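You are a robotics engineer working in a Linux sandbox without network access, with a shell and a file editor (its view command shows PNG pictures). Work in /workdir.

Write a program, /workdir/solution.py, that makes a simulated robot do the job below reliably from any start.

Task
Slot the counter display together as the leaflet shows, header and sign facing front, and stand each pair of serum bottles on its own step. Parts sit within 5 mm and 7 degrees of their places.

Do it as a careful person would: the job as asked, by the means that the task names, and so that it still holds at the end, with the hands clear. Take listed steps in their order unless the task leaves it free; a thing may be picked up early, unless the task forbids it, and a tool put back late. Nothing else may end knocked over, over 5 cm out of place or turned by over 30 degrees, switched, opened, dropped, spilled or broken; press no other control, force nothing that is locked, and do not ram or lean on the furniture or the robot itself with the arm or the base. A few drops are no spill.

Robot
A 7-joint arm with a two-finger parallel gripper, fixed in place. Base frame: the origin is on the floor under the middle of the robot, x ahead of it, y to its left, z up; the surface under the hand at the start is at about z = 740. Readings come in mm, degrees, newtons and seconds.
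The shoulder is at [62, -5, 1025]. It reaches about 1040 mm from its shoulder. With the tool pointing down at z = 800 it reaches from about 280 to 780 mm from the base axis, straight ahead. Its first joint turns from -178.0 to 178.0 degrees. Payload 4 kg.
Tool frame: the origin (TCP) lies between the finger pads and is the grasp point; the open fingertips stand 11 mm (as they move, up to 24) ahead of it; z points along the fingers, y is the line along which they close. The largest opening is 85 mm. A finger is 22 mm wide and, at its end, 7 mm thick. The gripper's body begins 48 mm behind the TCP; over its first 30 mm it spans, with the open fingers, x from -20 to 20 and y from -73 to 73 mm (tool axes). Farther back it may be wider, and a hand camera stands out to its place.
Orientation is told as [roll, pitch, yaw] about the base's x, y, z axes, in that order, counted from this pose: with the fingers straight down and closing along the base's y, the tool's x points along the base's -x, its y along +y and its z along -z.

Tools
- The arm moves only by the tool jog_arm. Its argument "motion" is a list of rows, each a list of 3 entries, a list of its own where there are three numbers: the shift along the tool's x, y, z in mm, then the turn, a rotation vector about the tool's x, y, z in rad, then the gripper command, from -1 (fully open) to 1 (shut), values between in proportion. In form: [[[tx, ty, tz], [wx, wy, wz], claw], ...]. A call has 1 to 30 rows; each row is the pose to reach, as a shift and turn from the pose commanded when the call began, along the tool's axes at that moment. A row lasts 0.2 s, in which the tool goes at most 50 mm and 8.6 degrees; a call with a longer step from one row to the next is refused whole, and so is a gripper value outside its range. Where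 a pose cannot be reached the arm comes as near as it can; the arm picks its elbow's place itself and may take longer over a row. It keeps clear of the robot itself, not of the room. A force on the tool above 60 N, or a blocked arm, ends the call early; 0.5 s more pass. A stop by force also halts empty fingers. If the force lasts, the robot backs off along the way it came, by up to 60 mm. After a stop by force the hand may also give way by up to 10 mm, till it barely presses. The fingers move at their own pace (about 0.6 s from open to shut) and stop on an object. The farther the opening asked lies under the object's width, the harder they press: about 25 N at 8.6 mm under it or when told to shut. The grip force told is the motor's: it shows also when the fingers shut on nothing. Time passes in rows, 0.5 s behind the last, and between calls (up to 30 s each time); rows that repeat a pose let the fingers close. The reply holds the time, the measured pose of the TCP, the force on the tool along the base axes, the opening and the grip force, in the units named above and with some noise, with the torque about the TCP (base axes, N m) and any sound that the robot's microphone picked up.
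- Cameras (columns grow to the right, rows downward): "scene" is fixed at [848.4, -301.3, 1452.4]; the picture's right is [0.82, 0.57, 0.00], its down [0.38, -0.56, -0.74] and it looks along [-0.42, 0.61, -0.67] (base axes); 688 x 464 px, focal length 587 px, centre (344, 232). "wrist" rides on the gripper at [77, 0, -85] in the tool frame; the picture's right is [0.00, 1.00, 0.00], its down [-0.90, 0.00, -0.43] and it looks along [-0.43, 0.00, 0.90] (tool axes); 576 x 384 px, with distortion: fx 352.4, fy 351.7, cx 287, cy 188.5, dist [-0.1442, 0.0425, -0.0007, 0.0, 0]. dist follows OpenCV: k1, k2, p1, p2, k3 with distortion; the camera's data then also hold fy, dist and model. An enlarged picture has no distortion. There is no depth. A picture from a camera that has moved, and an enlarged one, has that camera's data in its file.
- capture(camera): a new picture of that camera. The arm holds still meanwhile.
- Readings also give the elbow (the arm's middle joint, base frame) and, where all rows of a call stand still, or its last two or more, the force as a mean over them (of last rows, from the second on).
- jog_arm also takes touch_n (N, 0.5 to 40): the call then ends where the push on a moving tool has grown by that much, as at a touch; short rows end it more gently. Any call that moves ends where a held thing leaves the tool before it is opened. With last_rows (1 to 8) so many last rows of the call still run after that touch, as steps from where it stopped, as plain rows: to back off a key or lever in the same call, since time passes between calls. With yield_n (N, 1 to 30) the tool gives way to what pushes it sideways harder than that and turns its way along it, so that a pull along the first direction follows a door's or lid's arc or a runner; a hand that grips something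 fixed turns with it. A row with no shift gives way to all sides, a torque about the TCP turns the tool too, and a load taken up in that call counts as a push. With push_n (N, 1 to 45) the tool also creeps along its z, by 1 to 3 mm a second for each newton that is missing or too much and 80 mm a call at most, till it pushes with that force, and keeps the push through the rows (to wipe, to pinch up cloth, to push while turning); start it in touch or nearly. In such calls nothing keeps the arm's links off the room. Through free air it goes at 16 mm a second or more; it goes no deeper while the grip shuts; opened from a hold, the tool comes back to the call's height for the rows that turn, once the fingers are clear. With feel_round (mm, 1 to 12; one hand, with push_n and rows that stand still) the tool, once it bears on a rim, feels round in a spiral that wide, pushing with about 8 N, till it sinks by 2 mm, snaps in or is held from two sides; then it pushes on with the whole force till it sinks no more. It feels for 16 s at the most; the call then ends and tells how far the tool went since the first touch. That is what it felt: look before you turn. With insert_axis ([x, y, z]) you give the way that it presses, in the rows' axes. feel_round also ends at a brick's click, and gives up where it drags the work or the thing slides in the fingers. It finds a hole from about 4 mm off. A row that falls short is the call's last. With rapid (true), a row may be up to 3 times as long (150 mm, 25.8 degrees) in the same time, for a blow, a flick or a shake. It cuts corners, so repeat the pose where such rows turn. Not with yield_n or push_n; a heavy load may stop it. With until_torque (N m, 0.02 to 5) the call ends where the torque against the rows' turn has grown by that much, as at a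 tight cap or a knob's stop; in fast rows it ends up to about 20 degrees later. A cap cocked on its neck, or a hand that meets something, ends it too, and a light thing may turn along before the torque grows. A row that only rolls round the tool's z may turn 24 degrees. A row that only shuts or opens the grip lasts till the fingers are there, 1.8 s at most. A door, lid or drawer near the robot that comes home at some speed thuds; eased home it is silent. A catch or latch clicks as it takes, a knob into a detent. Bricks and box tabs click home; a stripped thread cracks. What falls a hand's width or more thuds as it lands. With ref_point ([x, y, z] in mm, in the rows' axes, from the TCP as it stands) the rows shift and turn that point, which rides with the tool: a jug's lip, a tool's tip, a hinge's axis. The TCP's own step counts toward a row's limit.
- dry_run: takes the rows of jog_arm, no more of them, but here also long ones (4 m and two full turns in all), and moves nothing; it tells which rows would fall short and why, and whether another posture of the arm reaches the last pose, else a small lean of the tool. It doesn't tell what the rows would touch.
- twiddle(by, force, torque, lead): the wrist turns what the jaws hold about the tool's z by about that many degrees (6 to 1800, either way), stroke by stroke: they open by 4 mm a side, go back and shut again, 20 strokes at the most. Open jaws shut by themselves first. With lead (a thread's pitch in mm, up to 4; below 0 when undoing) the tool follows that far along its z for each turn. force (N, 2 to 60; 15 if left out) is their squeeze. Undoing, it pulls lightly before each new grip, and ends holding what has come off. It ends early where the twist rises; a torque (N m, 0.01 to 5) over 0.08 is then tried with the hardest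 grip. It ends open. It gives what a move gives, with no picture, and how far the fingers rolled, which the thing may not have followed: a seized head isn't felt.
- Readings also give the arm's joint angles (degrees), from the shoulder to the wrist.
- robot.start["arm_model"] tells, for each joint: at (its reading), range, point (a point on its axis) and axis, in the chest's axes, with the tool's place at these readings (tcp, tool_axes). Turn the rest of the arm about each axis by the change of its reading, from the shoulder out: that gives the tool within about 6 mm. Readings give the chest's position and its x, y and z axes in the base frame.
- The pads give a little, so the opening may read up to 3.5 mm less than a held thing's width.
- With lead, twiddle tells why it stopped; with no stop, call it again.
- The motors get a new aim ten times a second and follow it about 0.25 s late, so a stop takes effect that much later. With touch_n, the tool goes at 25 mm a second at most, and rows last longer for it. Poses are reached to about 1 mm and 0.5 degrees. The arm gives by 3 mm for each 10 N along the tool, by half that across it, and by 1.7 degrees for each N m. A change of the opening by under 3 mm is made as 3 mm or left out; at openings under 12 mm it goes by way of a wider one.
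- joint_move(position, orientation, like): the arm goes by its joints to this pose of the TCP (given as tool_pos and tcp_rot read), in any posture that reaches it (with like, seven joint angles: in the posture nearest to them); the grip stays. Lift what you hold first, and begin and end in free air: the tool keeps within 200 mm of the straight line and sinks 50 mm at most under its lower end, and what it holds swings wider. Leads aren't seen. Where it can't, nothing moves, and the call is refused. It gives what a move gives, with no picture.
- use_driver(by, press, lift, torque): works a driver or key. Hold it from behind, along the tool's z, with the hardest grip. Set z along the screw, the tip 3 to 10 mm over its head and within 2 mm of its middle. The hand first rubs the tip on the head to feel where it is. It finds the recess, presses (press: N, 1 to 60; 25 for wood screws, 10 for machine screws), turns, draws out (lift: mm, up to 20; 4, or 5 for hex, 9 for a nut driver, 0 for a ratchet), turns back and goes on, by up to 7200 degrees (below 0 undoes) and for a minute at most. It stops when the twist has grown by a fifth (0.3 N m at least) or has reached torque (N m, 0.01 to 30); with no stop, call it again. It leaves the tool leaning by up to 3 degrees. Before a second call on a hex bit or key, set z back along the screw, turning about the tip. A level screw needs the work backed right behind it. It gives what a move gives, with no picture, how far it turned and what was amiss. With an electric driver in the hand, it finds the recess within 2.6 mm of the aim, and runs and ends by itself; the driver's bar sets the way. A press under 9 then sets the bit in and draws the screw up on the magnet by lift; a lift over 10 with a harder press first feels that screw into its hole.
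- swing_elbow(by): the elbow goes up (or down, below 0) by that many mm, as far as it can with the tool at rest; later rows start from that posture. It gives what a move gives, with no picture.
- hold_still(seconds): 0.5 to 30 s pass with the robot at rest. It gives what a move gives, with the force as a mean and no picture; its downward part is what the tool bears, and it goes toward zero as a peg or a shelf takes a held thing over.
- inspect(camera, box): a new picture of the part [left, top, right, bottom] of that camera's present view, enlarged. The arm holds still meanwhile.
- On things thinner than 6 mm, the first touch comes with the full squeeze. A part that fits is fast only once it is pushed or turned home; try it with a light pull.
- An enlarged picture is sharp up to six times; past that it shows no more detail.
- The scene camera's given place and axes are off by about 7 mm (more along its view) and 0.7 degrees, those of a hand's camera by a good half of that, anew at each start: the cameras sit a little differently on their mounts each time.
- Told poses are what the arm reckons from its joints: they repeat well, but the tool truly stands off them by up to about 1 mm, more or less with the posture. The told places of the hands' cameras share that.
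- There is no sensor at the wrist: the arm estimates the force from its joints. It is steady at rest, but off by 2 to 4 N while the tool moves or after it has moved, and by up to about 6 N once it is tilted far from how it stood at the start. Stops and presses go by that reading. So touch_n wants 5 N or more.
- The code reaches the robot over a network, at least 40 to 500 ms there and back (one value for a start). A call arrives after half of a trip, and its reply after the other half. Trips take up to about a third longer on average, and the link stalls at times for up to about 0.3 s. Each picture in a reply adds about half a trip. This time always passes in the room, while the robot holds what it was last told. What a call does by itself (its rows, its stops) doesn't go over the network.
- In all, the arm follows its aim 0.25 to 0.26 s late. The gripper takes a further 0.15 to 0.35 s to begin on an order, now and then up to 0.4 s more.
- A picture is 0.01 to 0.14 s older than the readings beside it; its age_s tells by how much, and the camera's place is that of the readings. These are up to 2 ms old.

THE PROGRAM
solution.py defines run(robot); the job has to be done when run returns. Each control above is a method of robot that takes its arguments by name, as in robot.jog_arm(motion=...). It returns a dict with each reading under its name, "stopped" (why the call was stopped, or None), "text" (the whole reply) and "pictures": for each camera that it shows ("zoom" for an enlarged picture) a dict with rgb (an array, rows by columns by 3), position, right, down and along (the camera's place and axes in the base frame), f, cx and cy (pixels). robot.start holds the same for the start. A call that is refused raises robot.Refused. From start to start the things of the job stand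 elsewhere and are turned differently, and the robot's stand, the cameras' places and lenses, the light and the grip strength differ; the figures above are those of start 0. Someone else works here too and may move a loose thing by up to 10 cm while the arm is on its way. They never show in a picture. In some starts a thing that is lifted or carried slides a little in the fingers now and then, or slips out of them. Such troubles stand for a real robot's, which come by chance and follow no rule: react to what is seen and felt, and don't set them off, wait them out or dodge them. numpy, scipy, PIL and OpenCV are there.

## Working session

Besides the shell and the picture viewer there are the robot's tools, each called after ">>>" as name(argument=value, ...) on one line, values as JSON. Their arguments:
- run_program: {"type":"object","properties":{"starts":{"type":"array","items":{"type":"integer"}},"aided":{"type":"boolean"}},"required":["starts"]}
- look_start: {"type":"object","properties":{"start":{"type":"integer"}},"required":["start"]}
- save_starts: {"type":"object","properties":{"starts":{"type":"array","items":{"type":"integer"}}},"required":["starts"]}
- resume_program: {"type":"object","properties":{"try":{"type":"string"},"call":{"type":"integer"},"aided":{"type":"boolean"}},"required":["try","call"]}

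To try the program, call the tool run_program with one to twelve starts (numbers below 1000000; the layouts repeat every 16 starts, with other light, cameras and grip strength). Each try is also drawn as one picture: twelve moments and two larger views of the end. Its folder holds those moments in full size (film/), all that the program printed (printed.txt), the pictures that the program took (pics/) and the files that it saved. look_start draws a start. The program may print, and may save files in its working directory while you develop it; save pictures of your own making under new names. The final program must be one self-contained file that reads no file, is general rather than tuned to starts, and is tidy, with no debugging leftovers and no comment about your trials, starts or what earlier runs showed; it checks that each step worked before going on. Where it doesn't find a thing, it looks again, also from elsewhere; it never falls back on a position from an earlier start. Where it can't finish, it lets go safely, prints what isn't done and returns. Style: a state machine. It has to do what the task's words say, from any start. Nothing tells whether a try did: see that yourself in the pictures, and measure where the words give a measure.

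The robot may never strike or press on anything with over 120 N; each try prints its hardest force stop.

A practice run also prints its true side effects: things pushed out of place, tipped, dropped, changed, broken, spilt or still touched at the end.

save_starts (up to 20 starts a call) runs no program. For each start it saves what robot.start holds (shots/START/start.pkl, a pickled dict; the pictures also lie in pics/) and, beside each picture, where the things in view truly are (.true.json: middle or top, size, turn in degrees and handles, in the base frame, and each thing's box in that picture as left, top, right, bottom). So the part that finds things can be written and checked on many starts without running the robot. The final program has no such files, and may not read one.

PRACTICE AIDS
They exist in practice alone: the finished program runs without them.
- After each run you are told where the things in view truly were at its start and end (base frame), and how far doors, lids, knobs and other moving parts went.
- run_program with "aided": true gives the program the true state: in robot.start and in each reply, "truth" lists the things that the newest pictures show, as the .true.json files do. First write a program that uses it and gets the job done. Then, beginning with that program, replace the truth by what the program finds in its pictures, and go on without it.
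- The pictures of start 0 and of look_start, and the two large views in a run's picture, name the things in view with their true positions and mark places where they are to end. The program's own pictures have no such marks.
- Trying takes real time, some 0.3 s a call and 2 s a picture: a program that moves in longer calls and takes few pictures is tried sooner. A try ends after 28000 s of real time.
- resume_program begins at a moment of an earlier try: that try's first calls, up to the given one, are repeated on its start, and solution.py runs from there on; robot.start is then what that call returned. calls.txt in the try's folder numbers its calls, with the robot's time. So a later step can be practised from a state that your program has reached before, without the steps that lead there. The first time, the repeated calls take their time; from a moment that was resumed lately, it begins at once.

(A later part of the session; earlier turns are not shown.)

```bash
cd /workdir && cat src/a_geometry.py src/d_bench.py
```

```text
"""Slots a card counter display together and stands six serum bottles on its steps.

Every part is found by fitting its model to the camera pictures. A state machine
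takes the parts in the leaflet's order: find, pick, carry, insert, check.
Lengths are in mm, angles in degrees, poses are 4 x 4 matrices in the base frame.
"""
from collections import Counter
from copy import copy
from dataclasses import dataclass, replace
from enum import Enum, auto
from functools import cached_property, lru_cache
from itertools import product

import cv2
import numpy as np
from scipy.ndimage import gaussian_filter
from scipy.spatial import KDTree
from scipy.spatial.transform import Rotation

# ------------------------------------------------------------------ poses

X, Y, Z = np.eye(3)
inv = np.linalg.inv
norm = np.linalg.norm


def unit(v):
    return v / np.maximum(norm(v, axis=-1, keepdims=True), 1e-9)


def shift(*p):
    T = np.eye(4)
    T[:3, 3] = np.ravel(p)
    return T


def turn(axis, degrees=1.0):
    T = np.eye(4)
    T[:3, :3] = Rotation.from_rotvec(np.asarray(axis, float) * degrees, degrees=True).as_matrix()
    return T


def place(T):
    return T[:3, 3]


def rotvec(T):
    return Rotation.from_matrix(T[:3, :3]).as_rotvec(degrees=True)


def apply(T, points):
    return np.asarray(points, float) @ T[:3, :3].T + T[:3, 3]


def turned_about(point, axis, degrees=1.0):
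    return shift(point) @ turn(axis, degrees) @ shift(-np.asarray(point))


def twist(x):
    """The pose that shifts by x[:3] and turns by the rotation vector x[3:]."""
    return shift(x[:3]) @ turn(x[3:])


def offset(A, B):
    """The shift and turn that lead from pose A to pose B, along A's axes."""
    D = inv(A) @ B
    return np.r_[place(D), rotvec(D)]


def between(A, B, share):
    return A @ twist(offset(A, B) * share)


def heading(v):
    return np.degrees(np.arctan2(v[1], v[0]))


def angle(a, b):
    return np.degrees(np.arccos(np.clip(unit(a) @ unit(b), -1, 1)))


def wrap(degrees):
    return (degrees + 180) % 360 - 180


# ------------------------------------------------------------------ solids

class Solids:
    """A set of boxes, some with rounded upright edges, for sight lines and clearances."""

    def __init__(self, poses=(), halves=(), radii=()):
        self.poses = np.reshape(poses, (-1, 4, 4)).astype(float)
        self.halves = np.reshape(halves, (-1, 3)).astype(float)
        self.radii = np.ravel(radii).astype(float)

    @staticmethod
    def box(xs, ys, zs, radius=0.0):
        ends = np.array([xs, ys, zs], float)
        return Solids(shift(ends.mean(1)), np.ptp(ends, axis=1) / 2, radius)

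    @staticmethod
    def join(sets):
        sets = [Solids(), *sets]
        return Solids(np.concatenate([s.poses for s in sets]),
                      np.concatenate([s.halves for s in sets]),
                      np.concatenate([s.radii for s in sets]))

    def at(self, T):
        return Solids(T @ self.poses, self.halves, self.radii)

    def local(self, points):
        return (points[None] - self.poses[:, None, :3, 3]) @ self.poses[:, :3, :3]

    def only(self, keep):
        return Solids(self.poses[keep], self.halves[keep], self.radii[keep])

    def near(self, centre, radius):
        return self.only(self.distances(np.array([centre]))[:, 0] < radius)

    def distances(self, points):
        """Signed distance of each point (columns) from each solid (rows)."""
        q = np.abs(self.local(points)) - self.halves[:, None]
        radii = self.radii[:, None]
        across = q[..., :2] + radii[..., None]
        across = norm(np.maximum(across, 0), axis=-1) + np.minimum(across.max(-1), 0) - radii
        up = q[..., 2]
        outside = np.hypot(np.maximum(across, 0), np.maximum(up, 0))
        return outside + np.minimum(np.maximum(across, up), 0)

    def clearance(self, points):
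        """The least distance of the points from the solids, up to 50."""
        groups = np.resize(points, (len(points) // 20 + 1, 20, 3))
        rough = self.distances(groups[:, 10])
        close = rough - norm(groups - groups[:, 10:11], axis=-1).max(1) <= rough.min(initial=50.0)
        return self.only(close.any(1)).distances(groups[close.any(0)].reshape(-1, 3)).min(initial=50.0)

    def hide(self, eye, points, grow=0.0):
        """Which of the points lie behind a solid, seen from the eye."""
        halves = (self.halves + grow - 0.3 * self.radii[:, None] * [1, 1, 0])[:, None]
        start = self.local(np.array([eye]))
        ray = self.local(points) - start
        ray[np.abs(ray) < 1e-9] = 1e-9
        a, b = (-halves - start) / ray, (halves - start) / ray
        enter, leave = np.minimum(a, b).max(-1), np.maximum(a, b).min(-1)
        return ((enter < leave) & (enter > 0) & (enter < 1)).any(0)

    def surface(self, spacing):
        """Points spread over the faces of the solids, with neighbours following each other."""
        points = []
        for T, half, radius in zip(self.poses, self.halves, self.radii):
            axes = [np.linspace(-h, h, int(np.ceil(2 * h / spacing)) + 1) for h in half]
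            grid = np.stack(np.meshgrid(*axes), -1).reshape(-1, 3)
            grid = grid[(np.abs(grid) > half - 1e-6).any(1)]
            if radius:
                grid[:, :2] *= radius / np.maximum(norm(grid[:, :2], axis=1, keepdims=True), radius)
            points.append(apply(T, grid))
        points = np.concatenate(points)
        return points[KDTree(points).indices]


# ------------------------------------------------------------------ shapes of the parts

KRAFT, CUT, TEAL, WHITE, RED, PINK, PURPLE, YELLOW = range(8)


class Shape:
    """A part's model: points along its edges, each with the face that it bounds, and solids."""

    def __init__(self, name, colour, solids, rests, twins=(np.eye(4),)):
        self.name, self.colour, self.back = name, colour, colour
        self.solids = Solids.join(solids)
        self.points = self.solids.surface(10)
        self.rests = rests                  # the turns in which it can lie on a level top
        self.twins = twins                  # the turns that leave it looking the same
        self.round = False
        self.lookalikes = []                # changes of pose that leave it looking nearly the same
        self.proof = 0.5                    # the share of its outline that has to show
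        self.band = 5.0                     # how far inside its outline its colours are looked for
        self.normal = self.outline = self.thickness = None      # of a plate
        self.rows = []

    def edge(self, a, b, left, right, both=True, spacing=4.0):
        """An edge from a to b between two faces, each given as (normal, colour)."""
        a, b = np.asarray(a, float), np.asarray(b, float)
        length = norm(b - a)
        count = max(1, round(length / spacing))
        along = (b - a) / length
        faces = [(left, right, along), (right, left, -along)]
        for (normal, colour), (other, other_colour), way in faces[:1 + both]:
            for share in (np.arange(count) + 0.5) / count:
                self.rows.append([*(a + (b - a) * share), *way, *normal, *other,
                                  colour, other_colour, length / count])

    def plate(self, outline, u, v, half, front, back, rim):
        """An outline (anticlockwise in u, v) drawn out to both sides of its plane."""
        n = np.cross(u, v)
        corners = np.array(outline, float) @ np.array([u, v])
        self.normal, self.outline, self.thickness = n, corners, 2 * half
        ends = np.roll(corners, -1, 0)
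        normals = np.cross(unit(ends - corners), n)
        rims = np.broadcast_to(rim, len(corners))
        for i, (a, b) in enumerate(zip(corners, ends)):
            facet = (normals[i], rims[i])
            self.edge(a + n * half, b + n * half, (n, front), facet)
            self.edge(b - n * half, a - n * half, (-n, back), facet)
            self.edge(a + n * half, a - n * half, facet, (normals[i - 1], rims[i - 1]))

    def lathe(self, profile, colours, sectors=24):
        """A body turned about z from a profile of (radius, z), bottom to top."""
        profile = np.array(profile, float)
        steps = unit(np.diff(profile, axis=0))

        def ray(k):
            return turn(Z, 360 * k / sectors)[:3, 0]

        def point(i, k):
            return ray(k) * profile[i, 0] + Z * profile[i, 1]

        def face(i, k):
            return ray(k + 0.5) * steps[i, 1] - Z * steps[i, 0], colours[i]

        for k in range(sectors):
            for i in range(1, len(steps)):
                self.edge(point(i, k), point(i, k + 1), face(i, k), face(i - 1, k))
                if i < len(steps) - 1:
                    self.edge(point(i + 1, k), point(i, k), face(i, k), face(i, k - 1))

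    def headings(self, rest):
        """The range of yaws over which the part looks different when it rests in this way."""
        return 360 // len(self.twins) if abs(rest[2, 2]) > 0.9 else 360

    @cached_property
    def edges(self):
        return Edges(np.array(self.rows))

    @cached_property
    def sparse_edges(self):
        """An even sample of the edges of the printed and painted faces."""
        table = self.edges.table[self.edges.colour != CUT]
        count = min(len(table), 400 if self.round else 120)
        share = table[:, 14].sum() / count
        table = table[np.searchsorted(np.cumsum(table[:, 14]), (np.arange(count) + 0.5) * share)]
        table[:, 14] = share
        return Edges(table)


class Edges:
    """Columns of a shape's table of edge points."""

    def __init__(self, table):
        self.table = table
        self.point, self.along = table[:, 0:3], table[:, 3:6]
        self.normal, self.other = table[:, 6:9], table[:, 9:12]
        self.colour, self.other_colour = table[:, 12].astype(int), table[:, 13].astype(int)
        self.length = table[:, 14]
        self.flat = (self.normal * self.other).sum(1) < 0.9

    def showing(self, eyes):
        """Which points show as an outline or a change of colour; eyes are in the part's frame."""
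        grazing = 0.1 * norm(eyes, axis=-1, keepdims=True)

        def facing(normal):
            return eyes @ normal.T > (normal * self.point).sum(1) + grazing * self.flat
        return facing(self.normal) & (~facing(self.other) | (self.colour != self.other_colour))


UPRIGHT = np.eye(4)
HALF_TURN = turn(Z, 180)
SIDE_X, SIDE_Y, SIDE_SLOT_FLOOR = 70.0, 9.3, -7.0       # in the plinth's frame
SIGN_Y, SIGN_SLOT_FLOOR = -97.8, -1.0
TREADS = [(-61.7, -21.0), (-8.7, 9.0), (44.3, 39.0)]    # y and z in a side's frame
FORK_Y, FORK_FLOOR, FORK_TOP = 79.0, 49.0, 76.0
RECESS_X, RECESS_FLOOR = 32.0, 9.0                      # in a step's frame


def notches(bottom, depth):
    """The lower outline of a part that straddles both sides, from left to right."""
    notch = [(-6.7, 0), (-3.7, 4.5), (-3.7, depth), (3.7, depth), (3.7, 4.5), (6.7, 0)]
    return [(x + dx, bottom + dz) for x in (-SIDE_X, SIDE_X) for dx, dz in notch]


def make_plinth():
    shape = Shape("plinth", KRAFT, [Solids.box((-100, 100), (-111, 111), (-13, 13))], [UPRIGHT])
    shape.plate([(-100, -111), (100, -111), (100, 111), (-100, 111)], X, Y, 13,
                KRAFT, KRAFT, [TEAL, KRAFT, KRAFT, KRAFT])
    slots = [((x, SIDE_Y, 13), Y, 93, 6.7, 3.7, 4.0) for x in (-SIDE_X, SIDE_X)]
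    for middle, axis, reach, mouth, throat, depth in slots + [((0, SIGN_Y, 13), X, 41, 4.6, 2.6, 3.0)]:
        for along in (axis, -axis):
            out = np.cross(Z, along)
            bevel = (unit(Z * (mouth - throat) - out * depth), KRAFT)
            rim, lip = middle + out * mouth, middle + out * throat - Z * depth
            end = middle + along * reach
            shape.edge(rim - along * reach, rim + along * reach, (Z, KRAFT), bevel, False)
            shape.edge(lip - along * reach, lip + along * reach, bevel, (-out, CUT), False)
            shape.edge(end + out * throat, end - out * throat, (Z, KRAFT), (-along, CUT), False, 2)
    return shape


def make_side():
    outline = [(-92, -76), (92, -76), (92, 72), (89, 76), (86, 76), (83, 72), (83, FORK_FLOOR),
               (75, FORK_FLOOR), (75, 72), (72.3, 76), (69.5, 76), (67, 72)]
    solids = [Solids.box((-3, 3), (67, 92), (-76, FORK_FLOOR)),
              Solids.box((-3, 3), (67, 75), (FORK_FLOOR, FORK_TOP)),
              Solids.box((-3, 3), (83, 92), (FORK_FLOOR, FORK_TOP))]
    for y, z in reversed(TREADS):
        lip = y - 30.3
        outline += [(lip + 53, z), (lip + 7.5, z), (lip + 7.5, z + 6), (lip + 4.8, z + 10),
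                    (lip + 2.6, z + 10), (lip, z + 6)]
        solids += [Solids.box((-3, 3), (lip, lip + 53), (-76, z)),
                   Solids.box((-3, 3), (lip + 0.7, lip + 6.8), (z, z + 9))]
    shape = Shape("side", TEAL, solids, [UPRIGHT, turn(Y, 90), turn(Y, -90)])
    shape.plate(outline, Y, Z, 3, TEAL, TEAL, CUT)
    return shape


def make_step():
    solids = [Solids.box((-92, 92), (-22, 22), (3, 15))]
    solids += [Solids.box(xs, ys, (-15, 3)) for xs in ((-92, -74), (-66, 66), (74, 92))
               for ys in ((-22, -17), (17, 22))]
    shape = Shape("step", WHITE, solids, [UPRIGHT, turn(X, 90), turn(X, 180), turn(Y, 90)], (UPRIGHT, HALF_TURN))
    shape.proof = 0.7
    shape.lookalikes = [shift(way * 2 * RECESS_X, 0, 0) for way in (1, -1)]
    wall = [(-92, -15), *notches(-15, 18), (92, -15)]
    for T in shape.twins:
        x, y = T[:3, 0], T[:3, 1]
        foot = apply(T, [(u, -22, v) for u, v in wall])
        for a, b in zip(foot, foot[1:]):
            shape.edge(a, b, (-y, WHITE), (np.cross(unit(b - a), -y), CUT), False)
        near, far = apply(T, [(92, -22, 15), (92, 22, 15)])
        shape.edge(near - x * 184, near, (Z, WHITE), (-y, WHITE))
        shape.edge(near, far, (Z, WHITE), (x, CUT), False)
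        shape.edge(near - Z * 30, near, (-y, WHITE), (x, CUT), False)
        shape.edge(far, far - Z * 30, (y, WHITE), (x, CUT), False)
        rays = [turn(Z, -a)[:3, 0] for a in np.linspace(0, 360, 33)]
        for a, b in zip(rays, rays[1:]):
            middle = x * RECESS_X + Z * 15
            shape.edge(middle + a * 14, middle + b * 14, (Z, WHITE), (-unit(a + b), CUT), False)
    return shape


def header_top(x):
    return 23.5 + 29 * np.sqrt(1 - (x / 98) ** 2)


def make_header():
    solids = [Solids.box((-x, x), (-3, 3), (low, header_top(x)))
              for x, low in ((98, -32.5), (88, 23), (66, 36), (35, 44))]
    solids += [Solids.box(xs, (-3, 3), (-52.5, -32.5)) for xs in ((-98, -74), (-66, 66), (74, 98))]
    shape = Shape("header", TEAL, solids, [UPRIGHT, turn(X, 90), turn(X, -90)])
    shape.back = KRAFT
    arc = [(x, header_top(x)) for x in 98 * np.cos(np.linspace(0, np.pi, 25))]
    shape.plate([(-98, -52.5), *notches(-52.5, 20), (98, -52.5), *arc], X, Z, 3, KRAFT, KRAFT, CUT)
    label = np.array([(-92, -3, -26.5), (92, -3, -26.5), (92, -3, 25.5), (-92, -3, 25.5)])
    for a, b in zip(label, np.roll(label, -1, 0)):
        shape.edge(a, b, (-Y, TEAL), (-Y, KRAFT))
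    return shape
< truncated lines 357-525 >
...th_pose):
        self.plinth = Body(PLINTH, plinth_pose)
        self.frame = plinth_pose @ shift(0, 0, -13)     # on the board, where the plinth first stood
        self.parts = []
        self.homes = []                                 # where parts stood at first
        self.racks = []
        self.refusals = set()                           # slots' bases and the shapes that didn't go in there

    @property
    def level(self):
        return place(self.frame)[2]

    @property
    def bodies(self):
        return [self.plinth, *self.parts]

    def solids(self, but=()):
        return Solids.join(body.solids for body in self.bodies + self.racks if body not in but)

    def obstacles(self, but=()):
        """All that has to be kept off: the parts, the board, the table, the leaflet and what may stand beside."""
        room = [Solids.box(*BOARD, (-8, 0)), Solids.box((-900, 900), (-260, 900), (-200, -8)),
                Solids.box((-360, 380), (0, 200), (0, 320)).at(shift(0, 135, 0) @ turn(X, -30)),
                Solids.box((-900, -560), (-240, 900), (-8, 130)), Solids.box((560, 900), (-240, 900), (-8, 130))]
        return Solids.join([self.solids(but), Solids.join(room).at(self.frame)])

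    def note_homes(self):
        """Keeps the parts' first places as spots to set them down at, and the racks there."""
        self.homes = [Body(part.shape, part.pose) for part in self.parts]
        for part in self.parts:
            if part.shape in RACKS:
                along = np.cross(part.pose[:3, :3] @ part.shape.normal, Z)
                pose = shift(*place(part.pose)[:2], self.level + 6) @ turn(Z, heading(along))
                self.racks.append(Body(RACKS[part.shape], pose))

    def at_home(self, part):
        return any(norm(place(part.pose) - place(home.pose)) < 6 for home in self.homes)

    def missing(self):
        return [shape for shape, count in STOCK.items()
                for _ in range(count - sum(part.shape is shape for part in self.parts))]

    # -------------------------------------------------------------- seats and other spots

    def seat_pose(self, seat):
        return self.plinth.pose @ seat.pose

    def occupant(self, seat, shifted=4.0, turned=5.5):
        """The part that sits properly in a seat, if any."""
        for part in self.parts:
            if part.shape is seat.shape:
                by, degrees = misfit(part.shape, part.pose, self.seat_pose(seat))
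                if norm(by) < shifted and by[2] < 0.7 * shifted and degrees < turned:
                    return part
        return None

    def goal(self, seat):
        """A seat as a spot on the bench, following the parts that carry it."""
        pose = self.seat_pose(seat)
        mouth = apply(pose, Z * seat.mouth)
        drift = np.zeros(3)
        for below in seat.on:
            part, nominal = self.occupant(below, 7, 9), self.seat_pose(below)
            if part:
                drift += apply(nearest_twin(part.shape, part.pose, nominal) @ inv(nominal), mouth) - mouth
        return replace(seat, pose=shift(drift / max(len(seat.on), 1)) @ pose, base=self.plinth)

    def over_plinth(self, body):
        return (np.abs(apply(inv(self.plinth.pose), place(body.pose))[:2]) < (100, 111)).all()

    def mounted(self):
        """The plinth and the parts that stand on it."""
        return [body for body in self.bodies if self.over_plinth(body)]

    def spot_of(self, body):
        """How a part comes out of where it rests."""
        shape, pose = body.shape, body.pose
        bottom = body.points[:, 2].min() - place(pose)[2]
        for seat in SEATS:
            by, degrees = misfit(shape, pose, self.seat_pose(seat))
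            if seat.shape is shape and norm(by) < 25 and degrees < 25:
                return Spot(shape, pose, seat.depth, seat.mouth, seat.lean + 2)
        if shape in RACKS and abs(pose[2, :3] @ shape.normal) < 0.3:
            return Spot(shape, pose, 20 if self.over_plinth(body) else 13, bottom + 8, 9)
        return Spot(shape, pose, 3, bottom, 22 if shape is STEP and pose[2, 2] > 0.97 else 3)

    def slots(self, shape):
        """The slots that take a plate: each as its base and a frame on its floor."""
        slots = [(rack, rack.pose @ shift(0, 0, -6)) for rack in self.racks
                 if rack.shape is not RACKS[SIGN] or shape is SIGN]
        slots += [(self.plinth, self.plinth.pose @ floor) for floor in PLINTH_SLOTS.get(shape, ())]
        return [(base, floor) for base, floor in slots if (base, shape) not in self.refusals]

    def clearings(self, part, attitude, near):
        """Up to two poses of a part, turned to an attitude, where the board has room for it."""
        taken = np.concatenate([body.points for body in self.bodies + self.racks if body is not part])
        pose = standing(part.shape, UPRIGHT, attitude)
        spots = grid(UPRIGHT, *BOARD, 15)
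        prints = (spots[:, None] + apply(pose, part.shape.points[::len(part.shape.points) // 50]))[..., :2]
        room = KDTree(apply(inv(self.frame), taken)[:, :2]).query(prints, distance_upper_bound=60)[0].min(1)
        within = (np.abs(prints - np.mean(BOARD, 1)) < np.ptp(BOARD, axis=1) / 2).all((1, 2))
        worth = np.minimum(room, 60) - 0.08 * norm(apply(self.frame, spots) - near, axis=1)
        poses, free = [], within & (room > 12)
        while free.any() and len(poses) < 2:
            best = spots[free][worth[free].argmax()]
            free &= norm(spots - best, axis=1) > 200
            poses.append(self.frame @ shift(best) @ pose)
        return poses

    def stages(self, part, near, anyhow):
        """Free spots to set a part down at; anyhow includes those in other attitudes."""
        shape = part.shape
        if shape in RACKS:
            places = [(base, standing(shape, floor @ flip, stand)) for base, floor in self.slots(shape)
                      for flip in (UPRIGHT, HALF_TURN) for stand in STANDS[shape][:None if anyhow else 1]]
        else:
            places = [(None, home.pose) for home in self.homes if home.shape is shape]
        if anyhow and shape is not SIGN:
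            places += [(None, pose) for rest in STANDS.get(shape, [UPRIGHT]) + shape.rests[1:]
                       for yaw in range(0, shape.headings(rest), 45)
                       for pose in self.clearings(part, turn(Z, yaw) @ rest, near)]
        bodies = [(base, Body(shape, pose)) for base, pose in places]
        return [replace(self.spot_of(body), lean=2, base=base) for base, body in bodies
                if self.solids([part, base]).clearance(body.points) > 5]

    # -------------------------------------------------------------- keeping track

    def follow_up(self, views, extra=(), reaches=(7, 4, *NEAR)):
        """Fits all that is known to new pictures and takes over what they bear out.

        extra holds the Plays of bodies that may have moved farther than the rest.
        Returns each body's Fit.
        """
        special = [play.bodies[0] for play in extra]
        mounted = self.mounted()
        bodies = self.bodies + [body for body in special if body not in self.bodies]
        plays = [Play(mounted, (6, 6, 1, 0.05, 0.05, 2)), *extra]
        for part in self.parts:
            if part not in special:
                give, tilt = 0.6 if part in mounted else 2.5, 0.8 if part.shape in RACKS else 0.2
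                plays.append(Play([part], (give, give, 0.4, tilt, tilt, give / 2)))
        fixed = {view.camera: (1, 1, 1, 0.08, 0.08, 0.08) for view in views if not view.camera.on_hand}
        mounts = {camera: camera.correction for camera in fixed}
        fits = dict(zip(bodies, refine(bodies, views, plays, reaches, self.solids(bodies), fixed)))
        for camera, mount in mounts.items():
            camera.correction = mount
        display = together([fits[body] for body in mounted])
        for body, fit in fits.items():
            riding = body in mounted and body not in special
            if convincing(PLINTH, display) if riding else convincing(body.shape, fit):
                body.pose = fit.pose
        return {**fits, self.plinth: display}

    def relocate(self, views):
        """Looks for the plinth round where it was, and moves what stands on it along."""
        mounted, best = self.mounted(), None
        spots = grid(self.plinth.pose @ shift(0, 0, -13), (-130, 130), (-130, 130), 8)
        for seed in search(PLINTH, views, resting_poses(PLINTH, views, spots)):
            for facing in (UPRIGHT, HALF_TURN):
                move = seed.pose @ facing @ inv(self.plinth.pose)
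                moved = [Body(body.shape, move @ body.pose) for body in mounted]
                fits = refine(moved, views, [Play(moved, RESTING)], FAR)
                if best is None or together(fits).merit > together(best).merit:
                    best = fits
        if best and convincing(PLINTH, together(best)):
            adopt(mounted, best)

    def recount(self, views):
        """Checks every part against the pictures and looks for the missing; True if all are found."""
        if not convincing(PLINTH, self.follow_up(views)[self.plinth]):
            self.relocate(views)
        for shape in dict.fromkeys(self.missing()):
            self.find(shape, views)
        fits = self.follow_up(views, reaches=NEAR)
        gone = [part for part in self.parts if fits[part].seen > 150 and not convincing(part.shape, fits[part])]
        self.parts = [part for part in self.parts if part not in gone]
        for shape in dict.fromkeys(self.missing() if gone else ()):
            self.find(shape, views)
        for part in self.parts:
            if part.shape is SIGN and upside_down(part, views, self.solids([part])):
                part.pose = part.pose @ turn(Y, 180)
        return not self.missing()

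    def find_upright(self, shape, views):
        """Looks for the parts of a shape that stand on the board."""
        spots = grid(self.frame, (-520, 520), (-260, 150), 5 if shape.round or shape is SIGN else 7)
        poses = resting_poses(shape, views, spots)
        self.admit(shape, search(shape, views, poses, self.solids(), False, 14, STOCK[shape]), views, RESTING)

    def find(self, shape, views):
        """Looks for the missing parts of a shape, however they stand, lie or lean."""
        masked = [view.without(self.bodies + self.racks) for view in views]
        spacing = 5 if shape.round or shape is SIGN else 7
        spots = np.r_[grid(self.frame, (-520, 520), (-260, 200), spacing),
                      grid(self.plinth.pose @ shift(0, 0, 13), (-100, 100), (-111, 111), spacing)]
        space = apply(self.frame, np.moveaxis(np.mgrid[-520:520:8, -260:260:8, 0:230:8], 0, -1))
        guesses = [resting_poses(shape, masked, spots, rest) for rest in shape.rests]
        guesses += [loose_poses(shape, masked, space, 8, colour) for colour in {shape.colour, shape.back}]
        fits = [fit_one(shape, self.seat_pose(seat), views, (4,) * 6, self.solids(), FAR[1:])
                for seat in SEATS if seat.shape is shape]
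        for poses in guesses:
            fits += search(shape, masked, poses, self.solids(), True, 5, self.missing().count(shape))
        self.admit(shape, fits, views, (2,) * 6)

    def admit(self, shape, fits, views, freedom):
        """Takes up the best of these fits that show plainly and rest on something without cutting into it."""
        for fit in sorted(fits, key=lambda fit: -fit.merit):
            if shape in self.missing():
                fit = fit_one(shape, fit.pose, views, freedom, self.solids(), NEAR[1:])
                part = Body(shape, fit.pose)
                if (convincing(shape, fit) and fit.least > shape.proof / 2
                        and self.obstacles().clearance(part.points) < 6
                        and self.obstacles([self.plinth]).clearance(part.points) > -3.5
                        and self.solids().clearance(part.solids.poses[:, :3, 3]) > 0):
                    self.parts.append(part)


def adopt(bodies, fits):
    for body, fit in zip(bodies, fits):
        body.pose = fit.pose


def balance_on_plinth(views, plinth_pose):
    """Takes a camera's colour cast from the plinth's bare top."""
    patch = grid(plinth_pose @ shift(0, 0, 13), (-55, 56), (-80, 100), 10)
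    pixels = []
    for view in views:
        at = view.project(patch)
        pixels.append(view.rgb(at)[view.holds(at, 2) & ~view.hand.hide(view.eye, patch, 5)] / view.camera.gains)
    if sum(map(len, pixels)) > 30:
        views[0].camera.balance(np.concatenate(pixels), PLINTH_RGB)


def find_plinth(view):
    """The plinth's rough pose from one picture, or None."""
    spots = grid(shift(0, 0, BOARD_LEVEL), (-400, 1000), (-1000, 1000), 10)
    fits = search(PLINTH, [view], resting_poses(PLINTH, [view], spots))
    fits = [fit_one(PLINTH, fit.pose, [view], (20, 20, 10, 1, 1, 20), reaches=FAR) for fit in fits]
    best = max(fits, key=lambda fit: fit.merit, default=None)
    return best.pose if best and best.seen > 450 and best.support > 0.5 else None


def take_stock(views, rough):
    """Corrects the wrist camera on the plinth and finds the parts; None if it isn't the plinth."""
    camera, mount = views[0].camera, (4, 4, 6, 0.5, 0.5, 0.5)
    camera.correction = np.eye(4)
    spots = grid(shift(*place(rough)[:2], BOARD_LEVEL), (-120, 120), (-120, 120), 8)
    trials = []
    for seed in search(PLINTH, views, resting_poses(PLINTH, views, spots)):
        for facing in (UPRIGHT, HALF_TURN):
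            camera.correction = np.eye(4)
            body = Body(PLINTH, seed.pose @ facing)
            plays = [Play([body], (20, 20, 3, 0, 0, 20))]
            trials.append((refine([body], views, plays, FAR, cameras={camera: mount})[0], camera.correction))
    fit, camera.correction = max(trials, key=lambda trial: trial[0].merit, default=(None, np.eye(4)))
    if fit is None or fit.support < 0.55:
        return None
    balance_on_plinth(views, fit.pose)
    bench = Bench(fit.pose)
    for shape in STOCK:
        bench.find_upright(shape, views)
    bodies = bench.bodies
    plays = [Play([body], (5, 5, 0.2, 0, 0, 5)) for body in bodies] + [Play(bodies, (0, 0, 3, 0, 0, 0))]
    adopt(bodies, refine(bodies, views, plays, NEAR, cameras={camera: mount}))
    bench.frame = bench.plinth.pose @ shift(0, 0, -13)
    bench.note_homes()
    return bench


def correct_scene_camera(bench, views):
    """Lines the scene camera up with the things whose poses the wrist camera has measured."""
    camera, racks = views[0].camera, bench.solids(bench.bodies)
    trials = []
    for tilt in [(0, 0), (0.7, 0.7), (0.7, -0.7), (-0.7, 0.7), (-0.7, -0.7)]:
        camera.correction = turn([*tilt, 0])
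        fits = refine(bench.bodies, views, [], (20, 14, *FAR), racks, {camera: (7, 7, 10, 0.8, 0.8, 0.8)})
        trials.append((sum(fit.merit for fit in fits), camera.correction))
    camera.correction = max(trials, key=lambda trial: trial[0])[1]
    balance_on_plinth(views, bench.plinth.pose)
```

```bash
cd /workdir && sed -n 352,420p src/a_geometry.py; sed -n 1,108p src/d_bench.py
```

```text
    shape.plate([(-98, -52.5), *notches(-52.5, 20), (98, -52.5), *arc], X, Z, 3, KRAFT, KRAFT, CUT)
    label = np.array([(-92, -3, -26.5), (92, -3, -26.5), (92, -3, 25.5), (-92, -3, 25.5)])
    for a, b in zip(label, np.roll(label, -1, 0)):
        shape.edge(a, b, (-Y, TEAL), (-Y, KRAFT))
    return shape


def make_sign():
    shape = Shape("sign", RED, [Solids.box((-40, 40), (-2, 2), (-21, 21))],
                  [UPRIGHT, turn(X, 90), turn(X, -90)])
    shape.back, shape.band, shape.proof = WHITE, 3.0, 0.42
    shape.plate([(-40, -21), (40, -21), (40, 21), (-40, 21)], X, Z, 2, RED, WHITE, WHITE)
    return shape


def make_rack(half, gap):
    """Two rails along x that hold a plate upright."""
    rails = [(gap / 2, gap / 2 + 7.7), (-gap / 2 - 7.7, -gap / 2)]
    shape = Shape("rack", KRAFT, [Solids.box((-half, half), ys, (-6, 6)) for ys in rails], [UPRIGHT])
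    for near, far in rails:
        shape.plate([(-half, near), (half, near), (half, far), (-half, far)], X, Y, 6, KRAFT, KRAFT, KRAFT)
    return shape


def make_bottle(name, colour):
    solids = [Solids.box((-13, 13), (-13, 13), (-34, 14), 13),
              Solids.box((-9, 9), (-9, 9), (14, 34), 9)]
    spins = [turn(Z, spin) for spin in range(0, 360, 15)]
    shape = Shape(name + " bottle", colour, solids, [UPRIGHT, turn(Y, 90)], spins)
    shape.round, shape.proof = True, 0.33
    profile = [(0, -34), (11, -34), (13, -31.5), (13, -21), (13, -5), (13, 11), (12, 14),
               (9.1, 16), (9.1, 33.3), (8.4, 34), (0, 34)]
    shape.lathe(profile, [colour] * 3 + [WHITE] + [colour] * 6)
    return shape


PLINTH, SIDE, STEP, HEADER, SIGN = make_plinth(), make_side(), make_step(), make_header(), make_sign()
BOTTLES = [make_bottle("pink", PINK), make_bottle("yellow", YELLOW), make_bottle("purple", PURPLE)]
RACKS = {SIDE: make_rack(60, 6.6), HEADER: make_rack(45, 6.6), SIGN: make_rack(25, 4.6)}


# ------------------------------------------------------------------ the hand

def tip_reach(opening):
    """How far the fingertips stand ahead of the TCP at an opening."""
    return np.sqrt(57.15 ** 2 - (opening / 2 - 4.9) ** 2) - 32.0


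def hand_solids(opening):
    """Fingers, linkage, body, wrist and camera in the tool frame."""
    inner, tip = opening / 2, tip_reach(opening)
    elbow = np.array([0, 62, -66 - opening * 0.2])
    knuckle = np.array([0, inner + 20, tip - 50])
    link = shift((elbow + knuckle) / 2) @ turn(X, heading((knuckle - elbow)[1:]) - 90)
    finger = Solids.join([
        Solids.box((-11, 11), (inner, inner + 7.5), (tip - 24, tip)),
        Solids.box((-11, 11), (inner, inner + 13), (tip - 40, tip - 24)),
        Solids.box((-14, 14), (inner + 2, inner + 25), (tip - 57, tip - 40)),
        Solids(link, (14, 7, norm(knuckle - elbow) / 2 + 5), 0)])
    return Solids.join([
        finger, finger.at(HALF_TURN),
        Solids.box((-20, 20), (-inner - 14, inner + 14), (-78, -48)),
        Solids.box((-20, 20), (-52, 52), (-110, -78)),
        Solids.box((-39, 39), (-39, 39), (-140, -78), 39),
        Solids.box((-46, 46), (-46, 46), (-310, -140), 46),
        Solids.box((38, 106), (-20, 20), (-125, -75)),
        Solids.box((40, 88), (-48, 48), (-190, -145))])
from c_arm import *


# ------------------------------------------------------------------ where things are

BOARD_LEVEL = 748.0
BOARD = (-380, 380), (-200, 120)        # round the plinth's middle
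STOCK = {STEP: 3, SIDE: 2, HEADER: 1, SIGN: 1, **{bottle: 2 for bottle in BOTTLES}}


@dataclass(eq=False)
class Spot:
    """A pose in which a part can rest, and how it goes in or comes out there."""
    shape: Shape
    pose: np.ndarray
    depth: float        # the lift that frees the part
    mouth: float        # the height over the part's middle about which it may lean
    lean: float         # the most that it may lean meanwhile
    name: str = ""      # of a seat in the display
    on: tuple = ()      # the seats of the parts that carry it
    base: Body = None   # the rack or plinth in whose slot it lies

    @property
    def risk(self):
        """The cost of setting a part down here: a plate that stands free may topple."""
        return 2.0 if self.shape in RACKS and self.base is None else 0.0

    def wedges_at(self, lean):
        """How far over its seat the header binds in its forks when it leans that much."""
        if self.shape is not HEADER or not self.on:
            return 0.0
        return max(self.depth - 4 - 2 / np.tan(np.radians(lean + 0.1)), 0)


def make_seats():
    """The parts' places in the plinth's frame, in the leaflet's order."""
    side_z = SIDE_SLOT_FLOOR + 76
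    sides = tuple(Spot(SIDE, shift(x, SIDE_Y, side_z), 20, -58, 2, name + " side")
                  for x, name in ((SIDE_X, "right"), (-SIDE_X, "left")))
    steps = [Spot(STEP, shift(0, SIDE_Y + y, side_z + z - 3), 40, 3, 12, name + " step", sides)
             for (y, z), name in zip(TREADS, ("front", "middle", "top"))]
    header = Spot(HEADER, shift(0, SIDE_Y + FORK_Y, side_z + FORK_FLOOR + 32.5), 27, -9, 20, "header", sides)
    bottles = [Spot(bottle, step.pose @ shift(x, 0, RECESS_FLOOR + 34), 6, -31, 2, f"{name} {bottle.name}", (step,))
               for step, bottle in zip(steps[::-1], BOTTLES[::-1])
               for x, name in ((-RECESS_X, "left"), (RECESS_X, "right"))]
    sign = Spot(SIGN, shift(0, SIGN_Y, SIGN_SLOT_FLOOR + 21), 14, -9, 2, "sign")
    return [*sides, *steps, header, *bottles, sign]


SEATS = make_seats()
# The turns in which a plate can stand in a slot that runs along x.
STANDS = {SIDE: [turn(Z, 90), turn(Z, 90) @ turn(X, -90)],
          HEADER: [turn(Y, spin) for spin in (0, 90, -90)],
          SIGN: [turn(Y, spin) for spin in (0, 90, -90, 180)]}
PLINTH_SLOTS = {SIDE: [shift(x, SIDE_Y, SIDE_SLOT_FLOOR) @ turn(Z, 90) for x in (-SIDE_X, SIDE_X)],
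                SIGN: [shift(0, SIGN_Y, SIGN_SLOT_FLOOR)]}


def standing(shape, foot, attitude):
    """The pose in which a part, turned to an attitude, has its lowest edge or face at a foot."""
    points = apply(attitude, shape.points)
    lowest = points[points[:, 2] < points[:, 2].min() + 0.5]
    middle = (lowest.min(0) + lowest.max(0)) / 2
    return foot @ shift(-middle[0], -middle[1], -points[:, 2].min()) @ attitude


def nearest_twin(shape, pose, like):
    return max((pose @ twin for twin in shape.twins), key=lambda T: (T[:3, :3] * like[:3, :3]).sum())


def misfit(shape, pose, wanted):
    """The shift (along wanted's axes) and the angle between two poses of a part."""
    turned = norm(offset(wanted, nearest_twin(shape, pose, wanted))[3:])
    return offset(wanted, pose)[:3], angle(pose[:3, 2], wanted[:3, 2]) if shape.round else turned


def convincing(shape, fit):
    """Whether the pictures show the part where the fit has it."""
    return fit.seen > (25 if shape.round else 50) and fit.support > shape.proof


def together(fits):
    seen = sum(fit.seen for fit in fits)
    return Fit(fits[0].pose, seen, sum(fit.seen * fit.support for fit in fits) / max(seen, 1))


def grid(frame, xs, ys, spacing):
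    return apply(frame, np.mgrid[xs[0]:xs[1]:spacing, ys[0]:ys[1]:spacing, 0:1].reshape(3, -1).T)


def upside_down(sign, views, others):
    """Whether the pictures show the lettering in the half of the sign that was taken for the lower."""
    halves = [grid(sign.pose @ shift(0, -2, 0) @ turn(X, 90), (-20, 21), zs, 1.5) for zs in ((4, 13), (-13, -4))]
    reds = [], []
    for view in views:
        if angle(view.eye - place(sign.pose), -sign.pose[:3, 1]) < 70:
            for points, red in zip(halves, reds):
                at = view.project(points)
                shown = view.holds(at, 2) & ~Solids.join([view.hand, others]).hide(view.eye, points, 0.5)
                red.extend(tint(view.rgb(at))[0][shown])
    return min(map(len, reds)) > 20 and np.mean(reds[0]) > np.mean(reds[1]) + 0.12


class Bench:
    """The plinth, the parts that have been found and the things that they stand on."""

    def __init__(self, plinth_pose):
        self.plinth = Body(PLINTH, plinth_pose)
```

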